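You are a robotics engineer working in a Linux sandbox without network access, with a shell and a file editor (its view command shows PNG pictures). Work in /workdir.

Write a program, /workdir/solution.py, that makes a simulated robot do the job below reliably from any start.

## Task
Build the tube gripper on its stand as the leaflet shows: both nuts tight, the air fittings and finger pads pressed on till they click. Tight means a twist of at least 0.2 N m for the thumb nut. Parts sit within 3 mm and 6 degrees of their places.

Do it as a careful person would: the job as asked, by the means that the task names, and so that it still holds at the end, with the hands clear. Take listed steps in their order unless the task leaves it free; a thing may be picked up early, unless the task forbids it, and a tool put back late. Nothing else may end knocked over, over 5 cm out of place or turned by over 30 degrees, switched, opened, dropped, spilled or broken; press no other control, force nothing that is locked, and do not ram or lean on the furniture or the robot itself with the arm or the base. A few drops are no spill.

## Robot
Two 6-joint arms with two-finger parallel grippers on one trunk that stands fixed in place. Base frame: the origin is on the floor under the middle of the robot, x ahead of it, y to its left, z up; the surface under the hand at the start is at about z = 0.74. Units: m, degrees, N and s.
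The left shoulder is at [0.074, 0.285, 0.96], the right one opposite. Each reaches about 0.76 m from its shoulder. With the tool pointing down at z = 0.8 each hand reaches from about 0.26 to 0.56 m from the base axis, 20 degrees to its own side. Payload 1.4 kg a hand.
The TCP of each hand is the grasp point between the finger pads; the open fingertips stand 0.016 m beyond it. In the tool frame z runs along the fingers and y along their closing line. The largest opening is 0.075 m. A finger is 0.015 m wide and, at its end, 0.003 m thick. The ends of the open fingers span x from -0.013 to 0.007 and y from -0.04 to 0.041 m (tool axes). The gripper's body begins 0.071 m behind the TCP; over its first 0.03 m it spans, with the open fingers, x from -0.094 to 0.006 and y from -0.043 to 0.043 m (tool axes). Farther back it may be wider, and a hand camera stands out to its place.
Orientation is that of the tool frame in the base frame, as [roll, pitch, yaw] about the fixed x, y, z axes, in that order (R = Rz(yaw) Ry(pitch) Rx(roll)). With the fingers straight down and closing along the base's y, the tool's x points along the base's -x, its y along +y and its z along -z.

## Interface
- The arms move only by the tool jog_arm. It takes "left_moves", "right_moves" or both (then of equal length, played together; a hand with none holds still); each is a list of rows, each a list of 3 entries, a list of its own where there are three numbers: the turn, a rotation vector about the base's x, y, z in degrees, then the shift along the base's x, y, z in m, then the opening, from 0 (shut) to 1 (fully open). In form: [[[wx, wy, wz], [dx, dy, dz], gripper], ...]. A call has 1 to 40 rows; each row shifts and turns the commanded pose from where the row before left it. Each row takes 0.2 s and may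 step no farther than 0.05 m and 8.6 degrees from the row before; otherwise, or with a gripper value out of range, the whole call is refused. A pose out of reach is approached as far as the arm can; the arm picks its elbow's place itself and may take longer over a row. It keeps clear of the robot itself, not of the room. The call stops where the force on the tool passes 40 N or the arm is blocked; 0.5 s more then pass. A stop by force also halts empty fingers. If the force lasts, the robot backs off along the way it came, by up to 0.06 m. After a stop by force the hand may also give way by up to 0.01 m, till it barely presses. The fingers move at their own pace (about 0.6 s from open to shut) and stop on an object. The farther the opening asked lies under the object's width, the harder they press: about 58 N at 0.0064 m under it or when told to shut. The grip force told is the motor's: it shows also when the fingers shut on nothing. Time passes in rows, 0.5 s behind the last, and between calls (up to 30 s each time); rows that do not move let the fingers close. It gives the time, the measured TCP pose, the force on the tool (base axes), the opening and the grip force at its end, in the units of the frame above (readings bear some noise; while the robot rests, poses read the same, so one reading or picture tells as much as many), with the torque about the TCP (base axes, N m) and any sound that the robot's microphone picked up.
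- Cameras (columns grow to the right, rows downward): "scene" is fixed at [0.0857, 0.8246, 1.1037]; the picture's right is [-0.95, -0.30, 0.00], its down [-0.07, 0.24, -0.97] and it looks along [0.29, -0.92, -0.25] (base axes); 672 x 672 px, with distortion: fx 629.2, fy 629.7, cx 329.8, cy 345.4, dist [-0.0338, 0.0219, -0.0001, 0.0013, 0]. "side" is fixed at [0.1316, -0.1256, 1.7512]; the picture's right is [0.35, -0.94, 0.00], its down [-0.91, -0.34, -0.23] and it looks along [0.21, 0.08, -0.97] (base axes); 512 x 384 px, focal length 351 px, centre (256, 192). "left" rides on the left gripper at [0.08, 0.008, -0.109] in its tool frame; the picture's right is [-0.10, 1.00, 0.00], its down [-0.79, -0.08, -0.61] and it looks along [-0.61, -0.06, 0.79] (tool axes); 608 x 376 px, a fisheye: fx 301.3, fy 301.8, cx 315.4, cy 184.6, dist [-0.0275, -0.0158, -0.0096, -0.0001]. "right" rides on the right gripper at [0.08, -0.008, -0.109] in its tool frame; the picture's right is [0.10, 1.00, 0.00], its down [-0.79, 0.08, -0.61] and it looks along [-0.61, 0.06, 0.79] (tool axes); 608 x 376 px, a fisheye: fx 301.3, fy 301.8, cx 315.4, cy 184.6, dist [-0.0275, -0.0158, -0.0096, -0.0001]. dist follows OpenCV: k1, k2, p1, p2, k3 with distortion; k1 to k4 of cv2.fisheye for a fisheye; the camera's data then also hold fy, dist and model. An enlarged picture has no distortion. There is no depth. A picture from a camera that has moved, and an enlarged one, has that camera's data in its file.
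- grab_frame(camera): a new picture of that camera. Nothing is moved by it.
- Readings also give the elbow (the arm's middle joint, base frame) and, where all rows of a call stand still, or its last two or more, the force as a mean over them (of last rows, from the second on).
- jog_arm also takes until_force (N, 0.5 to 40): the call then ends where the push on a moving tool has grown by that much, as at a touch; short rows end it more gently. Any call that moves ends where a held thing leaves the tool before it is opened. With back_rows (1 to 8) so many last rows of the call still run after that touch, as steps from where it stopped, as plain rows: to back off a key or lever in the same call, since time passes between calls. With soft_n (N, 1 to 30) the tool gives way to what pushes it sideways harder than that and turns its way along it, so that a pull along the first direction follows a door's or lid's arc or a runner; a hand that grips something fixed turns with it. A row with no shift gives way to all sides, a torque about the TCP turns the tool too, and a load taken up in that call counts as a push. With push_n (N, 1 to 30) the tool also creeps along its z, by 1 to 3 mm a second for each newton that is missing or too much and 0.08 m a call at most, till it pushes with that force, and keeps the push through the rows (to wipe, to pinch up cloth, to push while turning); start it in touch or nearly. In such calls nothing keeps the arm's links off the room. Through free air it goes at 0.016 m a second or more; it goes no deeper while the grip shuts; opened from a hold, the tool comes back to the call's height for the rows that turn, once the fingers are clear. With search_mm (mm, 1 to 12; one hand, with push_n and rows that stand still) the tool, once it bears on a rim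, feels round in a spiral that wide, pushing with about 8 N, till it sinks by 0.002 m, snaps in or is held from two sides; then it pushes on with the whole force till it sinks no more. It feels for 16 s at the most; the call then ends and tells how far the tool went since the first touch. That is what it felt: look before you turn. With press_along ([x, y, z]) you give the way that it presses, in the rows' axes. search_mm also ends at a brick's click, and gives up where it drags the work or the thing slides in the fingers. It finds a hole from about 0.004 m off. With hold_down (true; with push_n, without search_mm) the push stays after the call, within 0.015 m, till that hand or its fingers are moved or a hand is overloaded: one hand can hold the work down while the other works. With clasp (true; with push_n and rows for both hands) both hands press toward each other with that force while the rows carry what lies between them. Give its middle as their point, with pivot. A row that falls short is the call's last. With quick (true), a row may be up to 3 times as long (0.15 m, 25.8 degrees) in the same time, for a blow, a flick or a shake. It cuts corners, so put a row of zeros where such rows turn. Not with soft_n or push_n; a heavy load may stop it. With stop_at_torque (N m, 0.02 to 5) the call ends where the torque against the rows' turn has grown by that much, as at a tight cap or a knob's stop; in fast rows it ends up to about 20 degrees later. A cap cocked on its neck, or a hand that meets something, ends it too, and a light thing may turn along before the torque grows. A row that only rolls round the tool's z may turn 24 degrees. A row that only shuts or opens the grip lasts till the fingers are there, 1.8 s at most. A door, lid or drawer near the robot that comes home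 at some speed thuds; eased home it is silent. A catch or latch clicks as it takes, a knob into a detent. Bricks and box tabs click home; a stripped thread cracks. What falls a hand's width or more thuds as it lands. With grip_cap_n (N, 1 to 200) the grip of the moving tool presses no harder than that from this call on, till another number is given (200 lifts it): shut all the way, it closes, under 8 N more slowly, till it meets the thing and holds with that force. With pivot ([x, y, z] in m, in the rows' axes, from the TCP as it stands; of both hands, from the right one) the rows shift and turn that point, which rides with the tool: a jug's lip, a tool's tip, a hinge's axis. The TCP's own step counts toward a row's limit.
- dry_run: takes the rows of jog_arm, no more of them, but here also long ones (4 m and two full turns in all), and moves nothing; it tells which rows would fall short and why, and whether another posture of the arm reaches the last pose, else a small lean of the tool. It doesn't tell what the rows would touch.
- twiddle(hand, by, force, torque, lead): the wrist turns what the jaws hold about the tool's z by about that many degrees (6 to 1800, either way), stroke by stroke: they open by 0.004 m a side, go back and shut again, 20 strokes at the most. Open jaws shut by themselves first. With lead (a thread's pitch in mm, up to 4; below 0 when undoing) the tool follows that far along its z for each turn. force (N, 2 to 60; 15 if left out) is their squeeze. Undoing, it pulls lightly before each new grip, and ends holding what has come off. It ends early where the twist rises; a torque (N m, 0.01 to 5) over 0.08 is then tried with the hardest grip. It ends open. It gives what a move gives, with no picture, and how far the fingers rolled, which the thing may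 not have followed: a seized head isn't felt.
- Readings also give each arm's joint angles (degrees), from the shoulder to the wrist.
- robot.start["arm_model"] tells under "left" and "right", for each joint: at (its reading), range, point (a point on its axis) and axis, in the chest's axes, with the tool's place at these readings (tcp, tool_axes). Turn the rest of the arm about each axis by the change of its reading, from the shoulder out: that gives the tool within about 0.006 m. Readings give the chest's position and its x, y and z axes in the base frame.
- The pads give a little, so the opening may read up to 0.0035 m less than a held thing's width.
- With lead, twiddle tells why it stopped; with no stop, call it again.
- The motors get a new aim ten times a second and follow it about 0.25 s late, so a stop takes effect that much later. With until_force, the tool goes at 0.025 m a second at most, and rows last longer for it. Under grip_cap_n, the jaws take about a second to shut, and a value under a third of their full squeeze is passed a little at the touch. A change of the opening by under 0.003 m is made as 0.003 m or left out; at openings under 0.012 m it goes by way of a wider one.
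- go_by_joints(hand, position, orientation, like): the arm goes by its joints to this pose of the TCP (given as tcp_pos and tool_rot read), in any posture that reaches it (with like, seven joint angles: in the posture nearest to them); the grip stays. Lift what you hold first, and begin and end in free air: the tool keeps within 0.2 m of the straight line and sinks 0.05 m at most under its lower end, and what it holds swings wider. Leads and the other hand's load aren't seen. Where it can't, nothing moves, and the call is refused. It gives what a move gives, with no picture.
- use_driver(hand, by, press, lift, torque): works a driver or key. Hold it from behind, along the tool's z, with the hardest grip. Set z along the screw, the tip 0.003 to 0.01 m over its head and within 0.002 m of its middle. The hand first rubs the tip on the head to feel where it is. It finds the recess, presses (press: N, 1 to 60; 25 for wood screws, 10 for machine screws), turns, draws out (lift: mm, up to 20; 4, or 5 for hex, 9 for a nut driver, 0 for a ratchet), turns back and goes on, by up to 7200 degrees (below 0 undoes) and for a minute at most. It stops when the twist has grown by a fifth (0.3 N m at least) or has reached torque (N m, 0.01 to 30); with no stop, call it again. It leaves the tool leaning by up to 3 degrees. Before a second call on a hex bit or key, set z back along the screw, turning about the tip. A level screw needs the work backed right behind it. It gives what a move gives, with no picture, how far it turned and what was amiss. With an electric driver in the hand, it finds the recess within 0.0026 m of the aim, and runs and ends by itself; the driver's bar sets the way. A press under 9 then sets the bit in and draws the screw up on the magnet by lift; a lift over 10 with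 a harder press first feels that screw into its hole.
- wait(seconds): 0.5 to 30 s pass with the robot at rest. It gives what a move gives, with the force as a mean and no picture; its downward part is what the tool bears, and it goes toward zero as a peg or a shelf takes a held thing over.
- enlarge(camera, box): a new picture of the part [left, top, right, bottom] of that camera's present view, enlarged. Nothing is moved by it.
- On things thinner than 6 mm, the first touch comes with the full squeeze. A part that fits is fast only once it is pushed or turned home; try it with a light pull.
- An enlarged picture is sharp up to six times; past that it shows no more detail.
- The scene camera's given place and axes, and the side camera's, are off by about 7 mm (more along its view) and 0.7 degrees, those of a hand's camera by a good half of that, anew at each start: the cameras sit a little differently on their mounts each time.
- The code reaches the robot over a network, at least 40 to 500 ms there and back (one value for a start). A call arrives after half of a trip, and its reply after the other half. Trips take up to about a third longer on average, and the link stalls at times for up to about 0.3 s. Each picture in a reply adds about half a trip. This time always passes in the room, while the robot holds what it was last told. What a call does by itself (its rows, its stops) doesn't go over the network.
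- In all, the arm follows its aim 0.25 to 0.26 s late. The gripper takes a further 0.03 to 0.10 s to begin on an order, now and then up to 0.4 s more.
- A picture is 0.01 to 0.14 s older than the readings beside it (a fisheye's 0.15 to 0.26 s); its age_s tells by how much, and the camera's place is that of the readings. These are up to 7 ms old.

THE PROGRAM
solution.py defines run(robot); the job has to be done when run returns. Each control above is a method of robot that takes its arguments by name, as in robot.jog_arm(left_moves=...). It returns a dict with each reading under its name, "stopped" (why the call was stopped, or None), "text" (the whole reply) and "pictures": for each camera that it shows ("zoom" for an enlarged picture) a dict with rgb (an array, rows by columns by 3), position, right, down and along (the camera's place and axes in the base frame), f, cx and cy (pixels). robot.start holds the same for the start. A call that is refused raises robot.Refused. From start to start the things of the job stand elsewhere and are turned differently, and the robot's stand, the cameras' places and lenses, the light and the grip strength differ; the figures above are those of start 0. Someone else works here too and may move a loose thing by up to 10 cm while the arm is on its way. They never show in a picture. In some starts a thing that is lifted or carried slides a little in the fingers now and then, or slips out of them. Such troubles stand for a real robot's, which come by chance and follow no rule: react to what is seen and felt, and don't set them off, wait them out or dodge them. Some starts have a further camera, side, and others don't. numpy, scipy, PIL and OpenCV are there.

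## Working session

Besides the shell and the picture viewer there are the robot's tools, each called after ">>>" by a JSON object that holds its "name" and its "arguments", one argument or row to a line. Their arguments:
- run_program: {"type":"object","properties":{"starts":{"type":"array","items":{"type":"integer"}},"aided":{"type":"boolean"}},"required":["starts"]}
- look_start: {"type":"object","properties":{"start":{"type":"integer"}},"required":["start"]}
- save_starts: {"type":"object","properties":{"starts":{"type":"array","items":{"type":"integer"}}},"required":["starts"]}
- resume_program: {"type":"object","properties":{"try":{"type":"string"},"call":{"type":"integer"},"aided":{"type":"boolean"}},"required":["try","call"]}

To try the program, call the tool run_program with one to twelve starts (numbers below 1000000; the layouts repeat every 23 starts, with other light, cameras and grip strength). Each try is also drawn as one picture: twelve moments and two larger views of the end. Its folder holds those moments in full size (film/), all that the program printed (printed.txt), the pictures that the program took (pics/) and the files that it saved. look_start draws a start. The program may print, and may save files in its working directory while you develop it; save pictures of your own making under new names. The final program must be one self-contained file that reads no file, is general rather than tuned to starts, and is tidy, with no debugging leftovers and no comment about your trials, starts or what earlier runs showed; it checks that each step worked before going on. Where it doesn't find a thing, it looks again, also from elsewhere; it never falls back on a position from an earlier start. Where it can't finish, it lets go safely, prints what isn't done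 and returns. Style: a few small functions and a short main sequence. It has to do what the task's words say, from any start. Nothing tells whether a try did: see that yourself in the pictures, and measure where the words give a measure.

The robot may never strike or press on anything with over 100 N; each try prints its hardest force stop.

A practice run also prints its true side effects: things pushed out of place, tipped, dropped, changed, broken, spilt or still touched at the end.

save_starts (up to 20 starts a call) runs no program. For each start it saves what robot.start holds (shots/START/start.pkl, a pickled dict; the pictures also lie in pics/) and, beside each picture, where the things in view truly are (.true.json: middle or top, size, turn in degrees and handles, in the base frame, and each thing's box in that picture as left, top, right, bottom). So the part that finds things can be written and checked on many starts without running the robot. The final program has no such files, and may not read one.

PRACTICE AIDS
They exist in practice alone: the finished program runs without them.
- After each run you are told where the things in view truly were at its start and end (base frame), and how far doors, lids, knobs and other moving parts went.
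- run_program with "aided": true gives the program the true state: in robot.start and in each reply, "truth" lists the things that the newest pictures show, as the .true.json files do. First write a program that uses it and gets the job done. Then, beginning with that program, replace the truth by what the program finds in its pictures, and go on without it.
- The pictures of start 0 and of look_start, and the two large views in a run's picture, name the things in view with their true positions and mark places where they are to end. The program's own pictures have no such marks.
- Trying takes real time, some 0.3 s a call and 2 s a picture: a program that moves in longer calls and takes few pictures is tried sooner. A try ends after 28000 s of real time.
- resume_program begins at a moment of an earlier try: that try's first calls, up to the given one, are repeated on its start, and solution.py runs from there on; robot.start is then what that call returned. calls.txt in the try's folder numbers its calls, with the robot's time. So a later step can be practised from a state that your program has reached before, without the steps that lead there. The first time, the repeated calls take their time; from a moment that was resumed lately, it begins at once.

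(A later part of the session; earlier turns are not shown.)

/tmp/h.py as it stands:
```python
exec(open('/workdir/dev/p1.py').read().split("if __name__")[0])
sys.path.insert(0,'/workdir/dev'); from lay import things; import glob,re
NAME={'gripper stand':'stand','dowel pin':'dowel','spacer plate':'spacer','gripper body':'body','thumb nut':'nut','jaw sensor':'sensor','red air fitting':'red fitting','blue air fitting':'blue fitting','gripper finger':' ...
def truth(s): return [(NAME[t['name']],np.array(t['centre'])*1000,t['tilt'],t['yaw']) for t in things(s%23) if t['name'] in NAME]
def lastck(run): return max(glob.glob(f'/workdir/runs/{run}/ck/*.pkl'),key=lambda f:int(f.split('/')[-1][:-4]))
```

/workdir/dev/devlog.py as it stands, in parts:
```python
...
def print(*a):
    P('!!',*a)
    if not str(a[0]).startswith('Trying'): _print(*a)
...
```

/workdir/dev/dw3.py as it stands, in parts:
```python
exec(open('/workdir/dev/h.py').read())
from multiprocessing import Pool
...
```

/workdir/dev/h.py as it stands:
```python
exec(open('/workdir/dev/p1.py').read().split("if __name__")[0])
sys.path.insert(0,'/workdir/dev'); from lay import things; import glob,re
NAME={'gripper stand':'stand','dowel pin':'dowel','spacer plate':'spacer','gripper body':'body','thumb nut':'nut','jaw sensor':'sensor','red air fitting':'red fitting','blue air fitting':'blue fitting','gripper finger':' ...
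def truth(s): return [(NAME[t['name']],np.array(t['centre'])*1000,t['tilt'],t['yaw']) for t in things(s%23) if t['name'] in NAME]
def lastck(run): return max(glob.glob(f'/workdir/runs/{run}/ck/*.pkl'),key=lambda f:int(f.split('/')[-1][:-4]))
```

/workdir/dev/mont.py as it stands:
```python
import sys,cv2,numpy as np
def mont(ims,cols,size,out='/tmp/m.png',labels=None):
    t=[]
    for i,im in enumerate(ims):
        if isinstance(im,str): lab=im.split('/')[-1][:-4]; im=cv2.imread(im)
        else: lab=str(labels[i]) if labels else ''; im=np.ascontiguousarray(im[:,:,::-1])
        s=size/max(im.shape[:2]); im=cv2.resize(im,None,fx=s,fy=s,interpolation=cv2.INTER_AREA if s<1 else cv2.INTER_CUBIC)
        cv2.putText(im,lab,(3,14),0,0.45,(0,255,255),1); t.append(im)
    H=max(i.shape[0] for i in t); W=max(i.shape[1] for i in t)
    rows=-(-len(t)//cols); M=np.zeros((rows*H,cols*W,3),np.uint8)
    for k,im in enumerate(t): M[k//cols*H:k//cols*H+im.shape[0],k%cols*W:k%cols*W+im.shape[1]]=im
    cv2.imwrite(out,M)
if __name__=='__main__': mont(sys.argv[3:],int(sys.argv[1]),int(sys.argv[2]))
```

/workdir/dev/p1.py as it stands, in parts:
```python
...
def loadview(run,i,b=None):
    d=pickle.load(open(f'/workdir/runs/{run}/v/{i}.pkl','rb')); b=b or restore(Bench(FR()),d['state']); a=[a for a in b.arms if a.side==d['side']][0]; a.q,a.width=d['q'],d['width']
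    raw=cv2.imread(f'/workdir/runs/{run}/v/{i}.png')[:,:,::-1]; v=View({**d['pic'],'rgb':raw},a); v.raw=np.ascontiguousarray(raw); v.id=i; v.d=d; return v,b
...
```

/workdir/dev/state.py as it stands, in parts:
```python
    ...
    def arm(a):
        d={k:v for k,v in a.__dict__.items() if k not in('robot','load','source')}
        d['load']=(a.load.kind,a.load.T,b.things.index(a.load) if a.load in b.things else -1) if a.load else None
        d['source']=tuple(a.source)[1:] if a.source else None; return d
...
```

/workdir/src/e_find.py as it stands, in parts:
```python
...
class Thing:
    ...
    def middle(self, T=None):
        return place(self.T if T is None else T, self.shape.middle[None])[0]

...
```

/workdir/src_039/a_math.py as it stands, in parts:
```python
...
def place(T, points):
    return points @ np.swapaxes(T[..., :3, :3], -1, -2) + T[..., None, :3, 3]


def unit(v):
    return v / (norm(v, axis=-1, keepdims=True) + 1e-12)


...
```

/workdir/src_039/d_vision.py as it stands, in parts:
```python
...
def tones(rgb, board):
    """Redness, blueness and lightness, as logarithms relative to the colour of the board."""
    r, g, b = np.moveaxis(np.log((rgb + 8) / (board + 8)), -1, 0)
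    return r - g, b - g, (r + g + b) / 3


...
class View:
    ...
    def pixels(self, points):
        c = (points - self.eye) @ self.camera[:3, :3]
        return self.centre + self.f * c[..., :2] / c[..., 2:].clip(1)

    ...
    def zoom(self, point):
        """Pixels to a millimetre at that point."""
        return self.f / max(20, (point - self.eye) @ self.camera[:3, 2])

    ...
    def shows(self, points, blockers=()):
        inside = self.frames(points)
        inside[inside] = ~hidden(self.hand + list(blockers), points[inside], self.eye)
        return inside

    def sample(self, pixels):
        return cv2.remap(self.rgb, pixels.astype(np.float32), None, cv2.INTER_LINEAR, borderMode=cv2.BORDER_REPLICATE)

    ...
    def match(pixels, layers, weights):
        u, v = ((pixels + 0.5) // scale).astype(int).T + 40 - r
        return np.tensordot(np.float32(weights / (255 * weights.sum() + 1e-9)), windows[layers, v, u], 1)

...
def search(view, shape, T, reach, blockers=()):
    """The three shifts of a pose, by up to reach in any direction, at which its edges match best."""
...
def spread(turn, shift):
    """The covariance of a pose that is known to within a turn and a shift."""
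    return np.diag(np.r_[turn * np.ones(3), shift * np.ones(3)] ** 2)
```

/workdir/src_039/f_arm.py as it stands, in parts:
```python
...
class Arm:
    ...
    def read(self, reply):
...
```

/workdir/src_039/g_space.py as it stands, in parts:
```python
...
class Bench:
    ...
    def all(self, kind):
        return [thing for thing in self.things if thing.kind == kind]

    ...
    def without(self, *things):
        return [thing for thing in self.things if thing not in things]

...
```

```bash
cd /workdir; n=$(grep -n 'CHECK step 12' runs/039_start32/log.txt | cut -d: -f1); tail -n +$n runs/039_start32/log.txt | grep -v 'set_aside\|- pick\|- insert' | cut -c1-175 | awk '/push \[/{c++; if(c%3!=1) next} {print}' | head -90
```

```text
[1083 2294s c273] CHECK step 12 pad 1083
[1083 2294s c296] plan pad [297. 233. 759.] left skew [ 0. -0. -0.] w 20 open 36.0 36.0 tilt 30.0 60.0 q [  7.  43. 112.  47.  20. -42.] [ -4.  13. 121.  -3.  42.  28.] final
[1086 2325s c296]    obs pad v 211 sup 0.89 col 1.00 turn [   3.7 -179.7   -0.6] shift [-2.3  1.3  2.8]
[1086 2325s c320] plan pad [295. 235. 761.] left skew [-0.  0.  0.] w 20 open 36.0 36.0 tilt 31.0 60.0 q [-46.  29. 142.  16. -30.  79.] [ -4.  14. 121.  -3.  41.  28.] final
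[1089 2357s c320]    obs pad v 212 sup 0.77 col 0.95 turn [ -7.7 179.4   0.9] shift [ 1.1  1.3 -1.8]
[1089 2357s c344] plan pad [296. 236. 760.] left skew [0. 0. 0.] w 20 open 36.0 36.0 tilt 30.0 60.0 q [  8.  42. 114.  45.  21. -40.] [ -4.  13. 121.  -3.  42.  28.] final
[1092 2389s c344]    obs pad v 213 sup 0.89 col 1.00 turn [0.8 0.1 5.4] shift [-0.8 -1.4  1.9]
[1099 2399s c345]    hold pad v 214 sup 0.76 col 0.98 turn [-0.3  0.3  0.1] shift [-2.  -0.1  4.3]
[1102 2407s c345]    fit stand v 215 sup 0.71 col 0.94 turn [-0.9 -0.1  0.1] shift [-0.  -0.5  1.1]
[1105 2411s c346]    hold pad v 216 sup 0.71 col 0.98 turn [ 0.1 -0.2  0. ] shift [0.3 0.1 0.4]
[1108 2414s c346]    fit stand v 217 sup 0.73 col 0.91 turn [-0.1 -0.1  0. ] shift [ 0.1  0.1 -0.1]
[1112 2421s c346]     push [-0. -0. -7.] left [ 1.1  0.  11.4] F [-4.5, 2.3, 10.9] w 18.3
[1115 2424s c347]    hold pad v 218 sup 0.75 col 0.99 turn [ 0.2 -0.1 -0.5] shift [-1.3 -0.3  2.3]
[1119 2429s c347]    fit stand v 219 sup 0.71 col 0.99 turn [0. 0. 0.] shift [0.4 0.6 0.3]
[1132 2450s c347]     push [-0. -0. -7.] left [0.4 0.1 9.1] F [-0.2, 1.3, 10.9] w 18.3
[1142 2465s c347]    hold pad v 220 sup 0.76 col 0.99 turn [ 0.  0. -0.] shift [-0.  0. -0.]
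[1146 2470s c348]    fit stand v 221 sup 0.67 col 0.94 turn [-0.1  0.1 -0. ] shift [-0.1 -0.6 -0.5]
[1149 2476s c348]     push [-0. -0. -7.] left [1.7 0.8 9.1] F [-0.6, 2.2, 11.4] w 18.3
[1161 2496s c348]     push [-0. -0. -7.] left [-2.1  0.4  8.9] F [-1.4, 1.4, 8.9] w 18.3
[1174 2517s c348]     push [-0. -0. -7.] left [-2.  1.  9.] F [-4.8, 3.3, 9.3] w 18.3
[1185 2536s c349]     push [-0. -0. -7.] left [-4.8  3.9 -0.8] F [-0.2, 0.7, 8.3] w 18.3
[1191 2545s c349] - recover
[1191 2545s c349] !! Trying again: the pad does not go in
[1193 2548s c349] - put_down
[1196 2555s c349]    hold pad v 222 sup 0.71 col 1.00 turn [ 0. -0. -0.] shift [ 0.  -0.   0.2]
[1204 2569s c352]    fit stand v 223 sup 0.60 col 0.87 turn [ 0.7  0.2 -0.1] shift [-0.2  0.5 -0.6]
[1207 2577s c355]    fit stand v 224 sup 0.61 col 0.76 turn [ 0.3 -0.3  0.4] shift [-0.2  0.4  0.3]
[1210 2586s c357]    fit stand v 225 sup 0.57 col 0.91 turn [-0.  -0.3 -0.1] shift [ 0.2 -0.1 -0.7]
[1210 2586s c358] sighted pad None
[1210 2586s c358] - survey
[1213 2594s c358] review dropped []
[1213 2594s c383] plan pad [ 323. -119.  759.] right skew [-0. -0. -0.] w 20 open 36.0 36.0 tilt 30.0 45.0 q [ 11.  31. 134.   7. -33.  99.] [ 35.  39. 106.  26. -48. -80.] ('
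[1217 2627s c383]    obs pad v 227 sup 0.88 col 0.98 turn [ 0.   0.2 -0.1] shift [-0.2  0.4  1.4]
[1224 2636s c383]    hold pad v 228 sup 0.90 col 0.98 turn [ 0.1 -0.8 -0. ] shift [-2.7  0.4  2.8]
[1224 2636s c383] - put_down
[1227 2645s c384]    hold pad v 229 sup 0.84 col 1.00 turn [0.  0.1 0. ] shift [ 0.2  0.  -0.3]
[1230 2650s c384]     push [-0.  -0.  -1.5] left [-1.8 -1.6 -0.3] F [-2.5, -1.9, 4.8] w 18.3
[1233 2654s c385] plan pad [327.  -5. 760.] left skew [ 0.  0. -0.] w 20 open 36.0 36.0 tilt 15.0 15.0 q [-48.  39. 102.  24.   3.   9.] [-17.  37.  68.  63.   9.  34.] final
[1237 2667s c386]    obs pad v 230 sup 0.72 col 1.00 turn [ 0.8  0.7 -0.3] shift [ 4.3 -5.   1.7]
[1245 2678s c386]    hold pad v 231 sup 0.77 col 0.96 turn [-0.2 -3.6  0.4] shift [-1.4 -0.1  1. ]
[1248 2684s c387]    fit stand v 232 sup 0.63 col 0.85 turn [-0.1  0.7  0.2] shift [0.3 1.  0.1]
[1251 2687s c387]    hold pad v 233 sup 0.76 col 0.93 turn [-0.1  0.  -0. ] shift [ 0.  0. -0.]
[1254 2691s c388]    fit stand v 234 sup 0.64 col 0.87 turn [-0.   0.1 -0.1] shift [0.2 0.1 0.4]
[1261 2700s c388]    hold pad v 235 sup 0.76 col 0.95 turn [-0.  0. -0.] shift [-0.  -0.   0.1]
[1265 2704s c389]    fit stand v 236 sup 0.62 col 0.88 turn [ 0.  -0.   0.1] shift [-0.2 -0.4 -0.3]
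[1274 2718s c389]     push [-0. -0. -7.] left [-0.4  0.7  8.7] F [-0.1, 0.3, 10.3] w 18.3
[1288 2738s c390]     push [-0. -0. -7.] left [-1.4 -0.5  8.5] F [-6.0, 1.8, 7.8] w 18.3
[1291 2741s c390]    hold pad v 237 sup 0.75 col 0.95 turn [-0. -0. -0.] shift [ 0.1  0.  -0.1]
[1295 2745s c390]    fit stand v 238 sup 0.63 col 0.95 turn [-0.  -0.1 -0.2] shift [-0.4 -1.   0.2]
[1307 2763s c391]    > heard: snap
[1307 2763s c391]     push [-0. -0. -7.] left [-0.3  1.  -2.8] F [4.0, -0.5, 7.4] w 19.1
[1310 2766s c391]     push_home moved [-0.5  0.1 -0.6]
[1315 2773s c393]    fit stand v 239 sup 0.61 col 0.73 turn [-0.  -0.2 -0.1] shift [ 0.3 -0.4 -0.1]
[1315 2773s c393] sighted pad [-0.2  0.1 -0.2 -0.9 -0.7 -0.6]
[1315 2773s c393] DONE pad failures 1 480s
[1315 2773s c393] CHECK step 13 pad 1315
[1315 2773s c416] plan pad [296. 234. 759.] left skew [ 0. -0.  0.] w 20 open 36.0 36.0 tilt 29.0 60.0 q [  7.  44. 111.  48.  19. -44.] [  1.   9. 126.  -0.  45.  33.] final
[1318 2805s c417]    obs pad v 240 sup 0.89 col 0.99 turn [   3.  -179.6   -0.2] shift [-0.9  0.7  3.1]
[1318 2805s c440] plan pad [296. 235. 762.] left skew [ 0. -0.  0.] w 20 open 36.0 36.0 tilt 31.0 60.0 q [-47.  29. 140.  20. -30.  78.] [  1.   9. 126.  -0.  45.  33.] final
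[1321 2836s c440]    obs pad v 241 sup 0.85 col 0.98 turn [   6.6 -179.8   -1. ] shift [ 0.8  2.7 -1.5]
[1321 2836s c464] plan pad [296. 237. 760.] left skew [ 0. -0.  0.] w 20 open 36.0 36.0 tilt 29.0 60.0 q [  8.  42. 112.  47.  19. -42.] [  1.   9. 126.  -0.  45.  33.] final
[1324 2868s c464]    obs pad v 242 sup 0.82 col 0.96 turn [ 0.8 -0.3  4.3] shift [-0.8 -2.4  1.8]
[1330 2877s c465]    hold pad v 243 sup 0.81 col 0.98 turn [0.4 0.3 1.6] shift [-3.3 -0.   4.1]
[1333 2885s c467]    fit stand v 244 sup 0.62 col 0.93 turn [-0.4 -0.2  0.1] shift [-0.1 -0.7  0.9]
[1336 2890s c467]    hold pad v 245 sup 0.77 col 0.98 turn [-0.   0.  -0.1] shift [ 0.   0.1 -0.1]
[1339 2893s c469]    fit stand v 246 sup 0.59 col 0.89 turn [-0.2 -0.1  0.1] shift [-0.2  0.1 -0. ]
[1343 2902s c469]     push [-0. -0. -7.] left [ 2.  -0.3 11.7] F [-2.4, 0.7, 10.8] w 18.3
[1346 2905s c469]    hold pad v 247 sup 0.77 col 0.98 turn [-0.  -0.  -0.1] shift [ 0. -0.  0.]
[1350 2910s c470]    fit stand v 248 sup 0.63 col 0.85 turn [ 0.  -0.1  0.1] shift [ 0.2  0.6 -0.1]
[1364 2932s c470]     push [-0. -0. -7.] left [-0.3  0.2  8.9] F [-6.0, 1.6, 8.6] w 19.1
[1374 2947s c470]    hold pad v 249 sup 0.75 col 1.00 turn [ 0.1 -0.1 -0. ] shift [ 0.1  0.  -0.2]
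[1378 2952s c472]    fit stand v 250 sup 0.59 col 0.92 turn [-0.  0.  0.] shift [-0.1  0.   0.3]
[1383 2961s c472]     push [-0. -0. -7.] left [ 0.5 -0.8  7.8] F [-1.1, 1.9, 11.6] w 19.1
[1395 2980s c473]     push [-0. -0. -7.] left [-1.1  0.7  8.4] F [-1.7, 1.2, 10.0] w 19.1
[1405 2997s c473]     push [-0. -0. -7.] left [-1.   2.2  9. ] F [-4.3, -0.1, 8.8] w 19.1
[1416 3015s c473]     push [-0. -0. -7.] left [-5.5  3.9 -0.6] F [-2.2, 0.8, 7.4] w 19.1
[1422 3024s c473] - recover
[1422 3024s c473] !! Trying again: the pad does not go in
[1424 3027s c473] - put_down
[1427 3034s c474]    hold pad v 251 sup 0.48 col 0.81 turn [-0.6  5.   0.4] shift [ 3.1  0.3 -4.7]
[1435 3048s c476]    fit stand v 252 sup 0.59 col 0.87 turn [ 0.7  0.  -0.1] shift [ 0.4  0.1 -1.7]
[1438 3056s c477]    fit stand v 253 sup 0.67 col 0.86 turn [0.2 0.1 0.3] shift [-1.   0.6  1. ]
[1441 3063s c480]    fit stand v 254 sup 0.60 col 0.89 turn [-0.2 -0.1 -0.1] shift [0.8 0.5 0.2]
[1441 3063s c480] sighted pad None
[1441 3063s c480] - survey
[1444 3070s c480] review dropped []
[1444 3070s c497] plan pad [296. 235. 764.] left skew [ 0. -0.  0.] w 20 open 36.0 36.0 tilt 29.0 45.0 q [  5.  43. 112.  49.  18. -46.] [ 15.  28. 137. -21.  29.  32.] ('stag
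[1447 3093s c497]    obs pad v 256 sup 0.86 col 0.99 turn [  -7.7 -178.7   -4.1] shift [-1.2 -1.1 -2.8]
[1447 3093s c517] plan pad [295. 234. 761.] left skew [-0.  0.  0.] w 20 open 36.0 36.0 tilt 32.0 45.0 q [-47.  30. 142.  14. -32.  75.] [ 15.  28. 137. -21.  29.  32.] ('stag
[1450 3121s c517]    obs pad v 257 sup 0.86 col 0.99 turn [ -2.5 178.    0.9] shift [ 0.9  1.4 -1.8]
```

```bash
cd /workdir; rm -f /tmp/m.png; python dev/mont.py 3 480 runs/039_start32/s/211_obs_pad.jpg runs/039_start32/s/212_obs_pad.jpg runs/039_start32/s/213_obs_pad.jpg runs/039_start32/s/216_hold_pad.jpg runs/039_start32/s/220_hold_pad.jpg runs/039_start32/s/221_fit_stand.jpg;  n=$(grep -n '^\[1450 ' runs/039_start32/log.txt | head -1| cut -d: -f1); tail -n +$n runs/039_start32/log.txt | grep -v 'set_aside\|- pick\|- insert\|fit stand' | cut -c1-150 | head -40
```

```text
[1450 3121s c517]    obs pad v 257 sup 0.86 col 0.99 turn [ -2.5 178.    0.9] shift [ 0.9  1.4 -1.8]
[1450 3121s c536] plan pad [296. 235. 760.] left skew [-0. -0.  0.] w 20 open 36.0 36.0 tilt 30.0 45.0 q [  8.  41. 116.  43.  22. -42.] [ 15.  27. 13
[1453 3147s c536]    obs pad v 258 sup 0.89 col 1.00 turn [ 0.7 -2.1  5.4] shift [-1.2 -1.8  2.2]
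[1460 3157s c536]    hold pad v 259 sup 0.85 col 0.95 turn [-0.5 -2.1  7.5] shift [ 1.1  1.1 -0.6]
[1460 3157s c536] - put_down
[1463 3164s c537]    hold pad v 260 sup 0.80 col 0.95 turn [ 0.1 -0.1  0. ] shift [ 0.2 -0.  -0.3]
[1465 3167s c537]     push [-0.  -0.  -1.5] left [-2.1  0.7  2.8] F [-0.4, -1.1, 2.8] w 18.3
[1468 3172s c538] plan pad [435. 325. 763.] left skew [ 0.  0. -0.] w 16 open 32.0 32.0 tilt 15.0 15.0 q [  5.  35. 107.  29. -12. -57.] [-14.  31.  7
[1471 3178s c538]    obs pad v 261 sup 0.79 col 0.96 turn [ -11.2 -179.5    0.2] shift [-2.1 -0.1 -1.4]
[1471 3178s c560] plan pad [433. 325. 762.] left skew [-0.  0. 12.] w 16 open 34.5 32.0 tilt 45.0 30.0 q [ -8.  31. 129.  -6. -38. -55.] [-62.  65.  6
[1474 3204s c560]    obs pad v 262 sup 0.86 col 0.94 turn [   0.5 -179.9   -0.8] shift [0.7 0.7 0.3]
[1474 3204s c561] plan pad [434. 325. 762.] left skew [-0. -0.  0.] w 16 open 32.0 32.0 tilt 16.0 15.0 q [  5.  34. 109.  26. -11. -50.] [-14.  31.  7
[1477 3210s c561]    obs pad v 263 sup 0.92 col 0.99 turn [ -1.1 179.3  -0.9] shift [-0.4  1.5 -0.9]
[1477 3210s c561] - recover
[1477 3210s c561] !! Trying again: the pad does not come into a suitable grip
[1477 3210s c561] - survey
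[1480 3215s c562] review dropped []
[1483 3220s c565] inspect pad True v 265 [433.9 323.8 760.4] moved 1.7 tilt 180.0 sup 0.84 col 1.00 credit 0.44
[1483 3220s c587] plan pad [434. 324. 760.] left skew [-0.  0. -0.] w 20 open 36.0 36.0 tilt 45.0 30.0 q [ 16.  29. 134. -15.  34.  41.] [-29.  46. 10
[1486 3249s c587]    obs pad v 266 sup 0.85 col 0.96 turn [ 0.2 -0.7  0.2] shift [-0.7  1.5  2.7]
[1490 3256s c587]    > stopped in row 1 (left hand): the force on the tool passed its limit at 40 N (the readings are from after the stop); the comman
[1490 3256s c587] - recover
[1490 3256s c587] !! Trying again: the left arm stopped: stopped in row 1 (left hand): the force on the tool passed its limit at 40 N (the readings ar
[1492 3259s c587] - survey
[1494 3261s c587]    anchor before [ 0.2 -1.  -0.2  0.4 -0.1 -0.2] after [-0.1 -0.  -0.   0.  -0.  -0.1]
[1497 3266s c588] review dropped []
[1503 3277s c592] inspect pad True v 269 [435.3 329.4 760.6] moved 2.8 tilt 179.0 sup 0.84 col 0.95 credit 0.44
[1503 3277s c603] plan pad [435. 329. 761.] left skew [-0.  0. -0.] w 16 open 27.0 32.0 tilt 46.0 30.0 q [ -7.  30. 130.  -7. -39. -53.] [-63.  64.  6
[1506 3294s c603]    obs pad v 270 sup 0.91 col 0.97 turn [  1.5 179.6  -0.6] shift [-0.3 -0.2  1.5]
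[1506 3294s c604] plan pad [435. 329. 762.] left skew [0. 0. 0.] w 20 open 36.0 36.0 tilt 14.0 15.0 q [  6.  34. 109.  26.   9.  38.] [-14.  30.  78. 
[1509 3301s c604]    obs pad v 271 sup 0.77 col 0.97 turn [  -0.8 -179.8   -0.3] shift [-0.3 -0.4 -0.3]
[1509 3301s c621] plan pad [435. 329. 762.] left skew [ 0. -0. -0.] w 16 open 27.0 32.0 tilt 45.0 30.0 q [ -7.  31. 129.  -6. -38. -54.] [-62.  65.  6
[1512 3325s c622]    obs pad v 272 sup 0.81 col 0.98 turn [-1.2 -0.   0.1] shift [-0.1 -0.4  0.3]
[1522 3338s c622]    hold pad v 273 sup 0.85 col 0.84 turn [ 0.8  0.2 -0.3] shift [-2.1  0.1  0.5]
[1522 3338s c622] - put_down
[1525 3348s c623]    hold pad v 274 sup 0.87 col 0.86 turn [ 0.2 -0.   0.1] shift [-0.2  0.1  0.4]
[1527 3352s c623]     push [-0.  -0.  -1.5] left [-0.  -1.5  2.8] F [-1.4, 4.0, 3.2] w 14.4
[1530 3356s c624] plan pad [328.  -5. 763.] left skew [-0.  0. -0.] w 16 open 32.0 32.0 tilt 45.0 45.0 q [-34.  41. 103.  30.  45.  82.] [-36.  19. 11
[1533 3362s c625]    obs pad v 275 sup 0.71 col 0.98 turn [ 0.6  0.2 -0.3] shift [-1.2 -4.9  0.3]
[1540 3373s c625]    hold pad v 276 sup 0.85 col 0.84 turn [-0.2 -0.  -1.3] shift [-1.6  0.3 -0.2]
```

View /tmp/m.png

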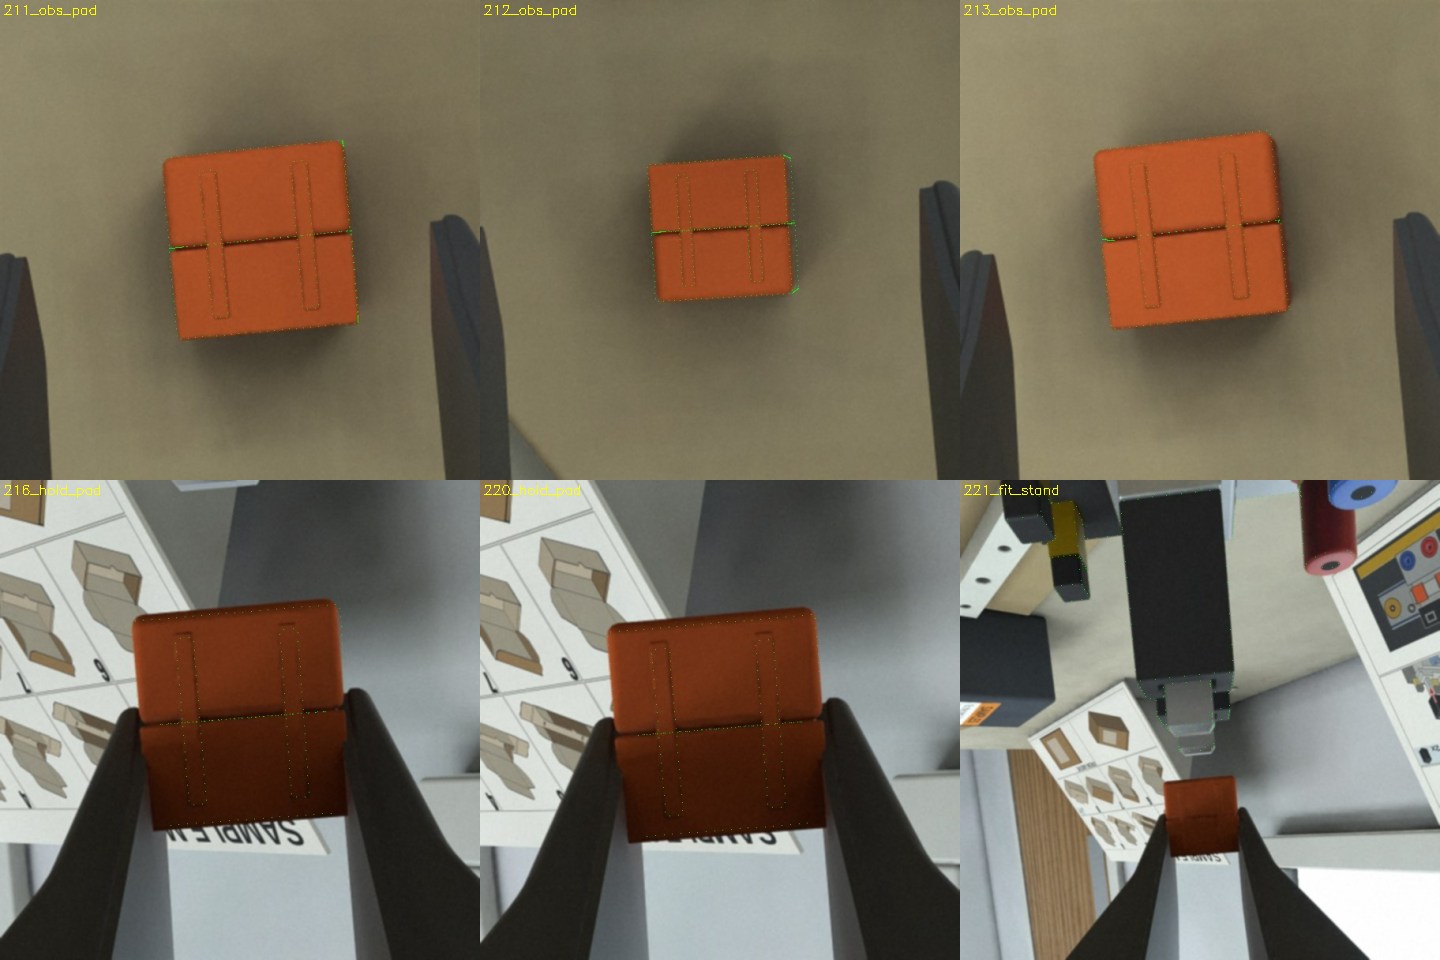

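```bash
cd /workdir; cat src/b_shape.py | sed -n 1,82p; rm -f /tmp/m.png; python dev/mont.py 6 280 $(ls runs/039_start3[2346]/s/*_pad.jpg | grep -v hold | grep -v seen | awk 'NR%3==0' | head -24)
```

```text
# ---------------------------------------------------------------- shapes

def rect(width, depth, z, x=0, y=0):
    return np.array([[-1, -1, 0], [1, -1, 0], [1, 1, 0], [-1, 1, 0]]) * [width / 2, depth / 2, 0] + [x, y, z]


def ring(diameter, z, x=0, y=0, corners=20):
    return place(spin(Z, np.arange(corners) * 360 / corners), X[None] * diameter / 2)[:, 0] + [x, y, z]


def slab(width, depth, bottom, top, x=0, y=0):
    return np.vstack([rect(width, depth, z, x, y) for z in (bottom, top)])


def rod(diameter, bottom, top, x=0, y=0, corners=20):
    return np.vstack([ring(diameter, z, x, y, corners) for z in (bottom, top)])


class Shape:
    """Convex solids (corners, colour) and flat marks (outline, colour), as bounding planes and sample points."""

    def __init__(self, solids=(), marks=(), step=2):
        self.solids, self.marks, self.step = list(solids), list(marks), step
        self.planes, self.edges, self.faces = [], [np.zeros((0, 12))], [np.zeros((0, 7))]
        for corners, colour in self.solids:
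            self.add_solid(ConvexHull(corners), colour)
        for outline, colour in self.marks:
            normal = unit(np.cross(outline[1] - outline[0], outline[2] - outline[1]))
            for a, b in zip(outline, np.roll(outline, 1, 0)):
                self.add_edge(a, b, normal, normal)
            for triangle in zip(outline[1:], outline[2:], itertools.repeat(outline[0])):
                self.add_face(np.array(triangle), normal, colour)
        self.edges, self.faces = np.vstack(self.edges), np.vstack(self.faces)
        self.corners = np.vstack([corners for corners, _ in self.solids + self.marks])
        self.middle = (self.corners.min(0) + self.corners.max(0)) / 2
        self.radius = norm(self.corners - self.middle, axis=1).max()

    def add_solid(self, hull, colour):
        self.planes.append(np.unique(hull.equations.round(6), axis=0))
        normals = hull.equations[:, :3]
        for i, triangle in enumerate(hull.simplices):
            self.add_face(hull.points[triangle], normals[i], colour)
            for k, j in enumerate(hull.neighbors[i]):
                if j > i and normals[i] @ normals[j] < 0.9999:
                    self.add_edge(*hull.points[np.delete(triangle, k)], normals[i], normals[j])

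    def add_edge(self, a, b, first, second):
        count = int(norm(b - a) / self.step + len(self.edges) * 0.618 % 1)
        points = a + (np.arange(count)[:, None] + 0.5) / max(count, 1) * (b - a)
        self.edges.append(np.c_[points, np.tile(np.r_[unit(b - a), first, second], (count, 1))])

    def add_face(self, triangle, normal, colour):
        count = int(norm(np.cross(*(triangle[1:] - triangle[0]))) / (4 * self.step ** 2) + len(self.faces) * 0.618 % 1)
        u, v = np.sqrt((np.arange(count) + 0.5) / max(count, 1)), (np.arange(count) * 0.618 + 0.5) % 1
        points = np.c_[1 - u, u * (1 - v), u * v] @ triangle
        self.faces.append(np.c_[points, np.tile(np.r_[normal, colour], (count, 1))])

    def planes_at(self, T):
        return [planes @ inv(T) for planes in self.planes]


def outside(solids, points):
    """How far each point lies outside all the solids, each given by its planes."""
    if not solids:
        return np.full(points.shape[:-1], 999.0)
    planes = np.vstack(solids)
    starts = np.cumsum([0] + [len(p) for p in solids[:-1]])
    return np.maximum.reduceat(points @ planes[:, :3].T + planes[:, 3], starts, -1).min(-1)


def hidden(solids, points, eye, margin=-0.25):
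    """Which points the solids, grown by the margin, hide from the eye."""
    if not solids or not len(points):
        return np.zeros(len(points), bool)
    planes = np.vstack(solids)
    starts = np.cumsum([0] + [len(p) for p in solids[:-1]])
    rate = (eye - points) @ planes[:, :3].T + 1e-9
    cross = (margin - points @ planes[:, :3].T - planes[:, 3]) / rate
    enter = np.maximum.reduceat(np.where(rate < 0, cross, 0), starts, 1).clip(0)
    return (enter < np.minimum.reduceat(np.where(rate > 0, cross, 1), starts, 1).clip(max=1)).any(1)
```

View /tmp/m.png

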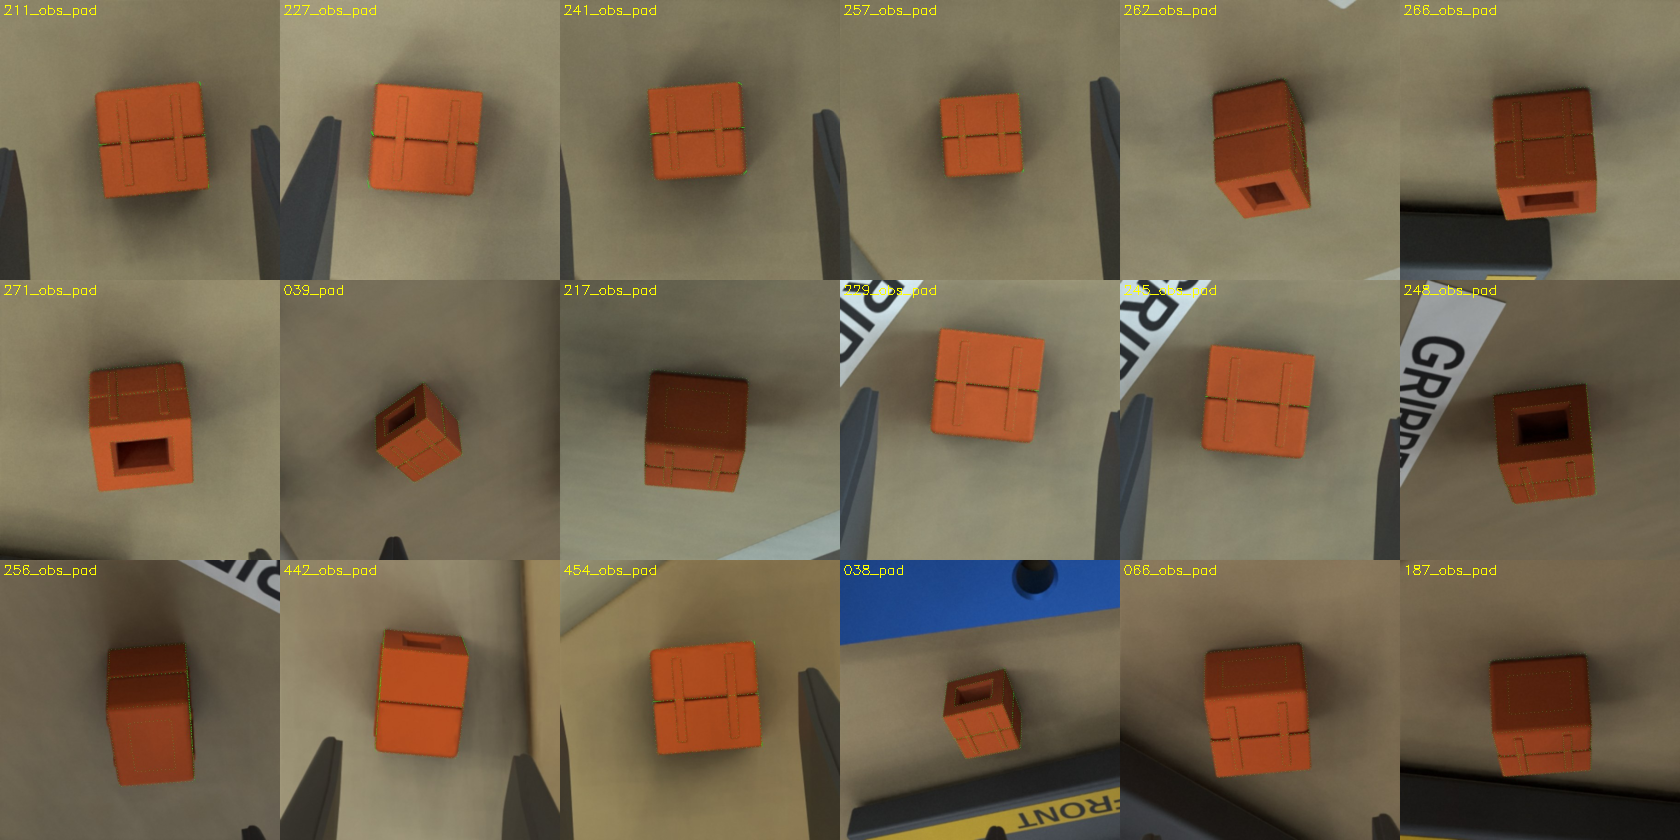

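```bash
cd /workdir; cat > /tmp/t9.py <<'E'
exec(open('/workdir/dev/h.py').read())
rows=[];tiles=[]
for f in sorted(glob.glob('/workdir/runs/03[5-9]_*/log.txt')):
    run=f.split('/')[-2]
    for l in open(f):
        m=re.search(r'obs pad v (\d+) sup ([\d.]+)',l); m2=re.search(r'inspect pad True v (\d+) \[(.*?)\]',l)
        try:
            if m:
                v,b=loadview(run,int(m.group(1))); t=min(b.all('pad'),key=lambda t:norm(t.middle()-v.d['point']))
            elif m2:
                i=int(m2.group(1)); v,b=loadview(run,i); t=min(loadview(run,i+1)[1].all('pad'),key=lambda t:norm(t.middle()-v.d['point']))
            else: continue
        except Exception as e: continue
        fit=match(v,t,b.without(t),8,spread(3,4))
        if fit.support<0.5: continue
        T=fit.T; up=(v.eye-t.middle(T))@T[:3,2]>0
        face=place(T,np.mgrid[-5:5.1,-7:7.1,0:1].reshape(3,-1).T+20*Z*up)
        slant=unit(v.eye-face.mean(0))@T[:3,2]*(1 if up else -1)
        if slant<0.12: continue
        light=tones(v.sample(v.pixels(face)[None])[0],v.arm.board_colour)[2]
        rows.append((slant,light.std(),up,v.shows(face).mean(),run[-7:],v.id))
        c=v.pixels(t.middle(T)[None])[0]; r=18*v.zoom(t.middle(T)); im=cv2.resize(cv2.getRectSubPix(v.raw,(int(2*r),)*2,tuple(c)),(110,110))
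        cv2.putText(im,'%.2f %.3f'%(slant,light.std()),(2,12),0,0.4,(255,255,255)); tiles.append(im)
o=np.argsort([r[1] for r in rows]); print(len(o)); print(np.array([rows[i][1] for i in o]).round(3).tolist())
mid=[i for i in o if 0.02<rows[i][1]<0.2][:96]
tl=[tiles[i] for i in mid]+[np.zeros((110,110,3),np.uint8)]*(-len(mid)%12)
cv2.imwrite('/tmp/m.png',np.vstack([np.hstack(tl[i:i+12]) for i in range(0,len(tl),12)])[:,:,::-1])
E
rm -f /tmp/m.png; python /tmp/t9.py
```

```text
179
[0.008999999612569809, 0.009999999776482582, 0.009999999776482582, 0.010999999940395355, 0.010999999940395355, 0.012000000104308128, 0.012000000104308128, 0.014000000432133675, 0.014000000432133675, 0.014999999664723873, 0.014999999664723873, 0.01600000075995922, 0.01600000075995922, 0.017000000923871994, 0.017000000923871994, 0.017999999225139618, 0.01899999938905239, 0.01899999938905239, 0.019999999552965164, 0.02199999988079071, 0.02199999988079071, 0.02199999988079071, 0.023000000044703484, 0.023000000044703484, 0.023000000044703484, 0.023000000044703484, 0.023000000044703484, 0.023000000044703484, 0.024000000208616257, 0.024000000208616257, 0.02500000037252903, 0.02500000037252903, 0.02500000037252903, 0.02500000037252903, 0.02500000037252903, 0.026000000536441803, 0.026000000536441803, 0.02800000086426735, 0.02800000086426735, 0.028999999165534973, 0.028999999165534973, 0.028999999165534973, 0.028999999165534973, 0.029999999329447746, 0.029999999329447746, 0.029999999329447746, 0.029999999329447746, 0.029999999329447746, 0.029999999329447746, 0.029999999329447746, 0.03099999949336052, 0.03200000151991844, 0.03200000151991844, 0.03200000151991844, 0.032999999821186066, 0.032999999821186066, 0.032999999821186066, 0.032999999821186066, 0.03400000184774399, 0.03500000014901161, 0.03500000014901161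, 0.03500000014901161, 0.03500000014901161, 0.03500000014901161, 0.03500000014901161, 0.03500000014901161, 0.035999998450279236, 0.03700000047683716, 0.03700000047683716, 0.03799999877810478, 0.03799999877810478, 0.039000000804662704, 0.03999999910593033, 0.04100000113248825, 0.041999999433755875, 0.041999999433755875, 0.041999999433755875, 0.0430000014603138, 0.0430000014603138, 0.04399999976158142, 0.04399999976158142, 0.04399999976158142, 0.04699999839067459, 0.04699999839067459, 0.04800000041723251, 0.04899999871850014, 0.050999999046325684, 0.05299999937415123, 0.0560000017285347, 0.05700000002980232, 0.05900000035762787, 0.05999999865889549, 0.06499999761581421, 0.06700000166893005, 0.0689999982714653, 0.07599999755620956, 0.08799999952316284, 0.13899999856948853, 0.15600000321865082, 0.15700000524520874, 0.15800000727176666, 0.164000004529953, 0.16699999570846558, 0.17399999499320984, 0.17499999701976776, 0.17800000309944153, 0.17900000512599945, 0.18000000715255737, 0.1850000023841858, 0.1850000023841858, 0.1850000023841858, 0.19099999964237213, 0.19200000166893005, 0.19699999690055847, 0.19900000095367432, 0.21199999749660492, 0.22599999606609344, 0.23000000417232513, 0.2409999966621399, 0.2460000067949295, 0.2669999897480011, 0.26899999380111694, 0.27000001072883606, 0.2770000100135803, 0.28299999237060547, 0.2939999997615814, 0.29499998688697815, 0.30000001192092896, 0.30300000309944153, 0.30799999833106995, 0.3089999854564667, 0.3160000145435333, 0.31700000166893005, 0.32100000977516174, 0.3240000009536743, 0.3240000009536743, 0.335999995470047, 0.33899998664855957, 0.34299999475479126, 0.34299999475479126, 0.34299999475479126, 0.3449999988079071, 0.3529999852180481, 0.3540000021457672, 0.3569999933242798, 0.3580000102519989, 0.367000013589859, 0.367000013589859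, 0.37400001287460327, 0.38199999928474426, 0.3970000147819519, 0.4050000011920929, 0.40700000524520874, 0.4189999997615814, 0.421999990940094, 0.42500001192092896, 0.4269999861717224, 0.42899999022483826, 0.4300000071525574, 0.4350000023841858, 0.4410000145435333, 0.4480000138282776, 0.45100000500679016, 0.4569999873638153, 0.4729999899864197, 0.4740000069141388, 0.4749999940395355, 0.4779999852180481, 0.4860000014305115, 0.4950000047683716, 0.49799999594688416, 0.5040000081062317, 0.5070000290870667, 0.5440000295639038, 0.5559999942779541, 0.5690000057220459, 0.5759999752044678, 0.625, 0.6940000057220459]
```

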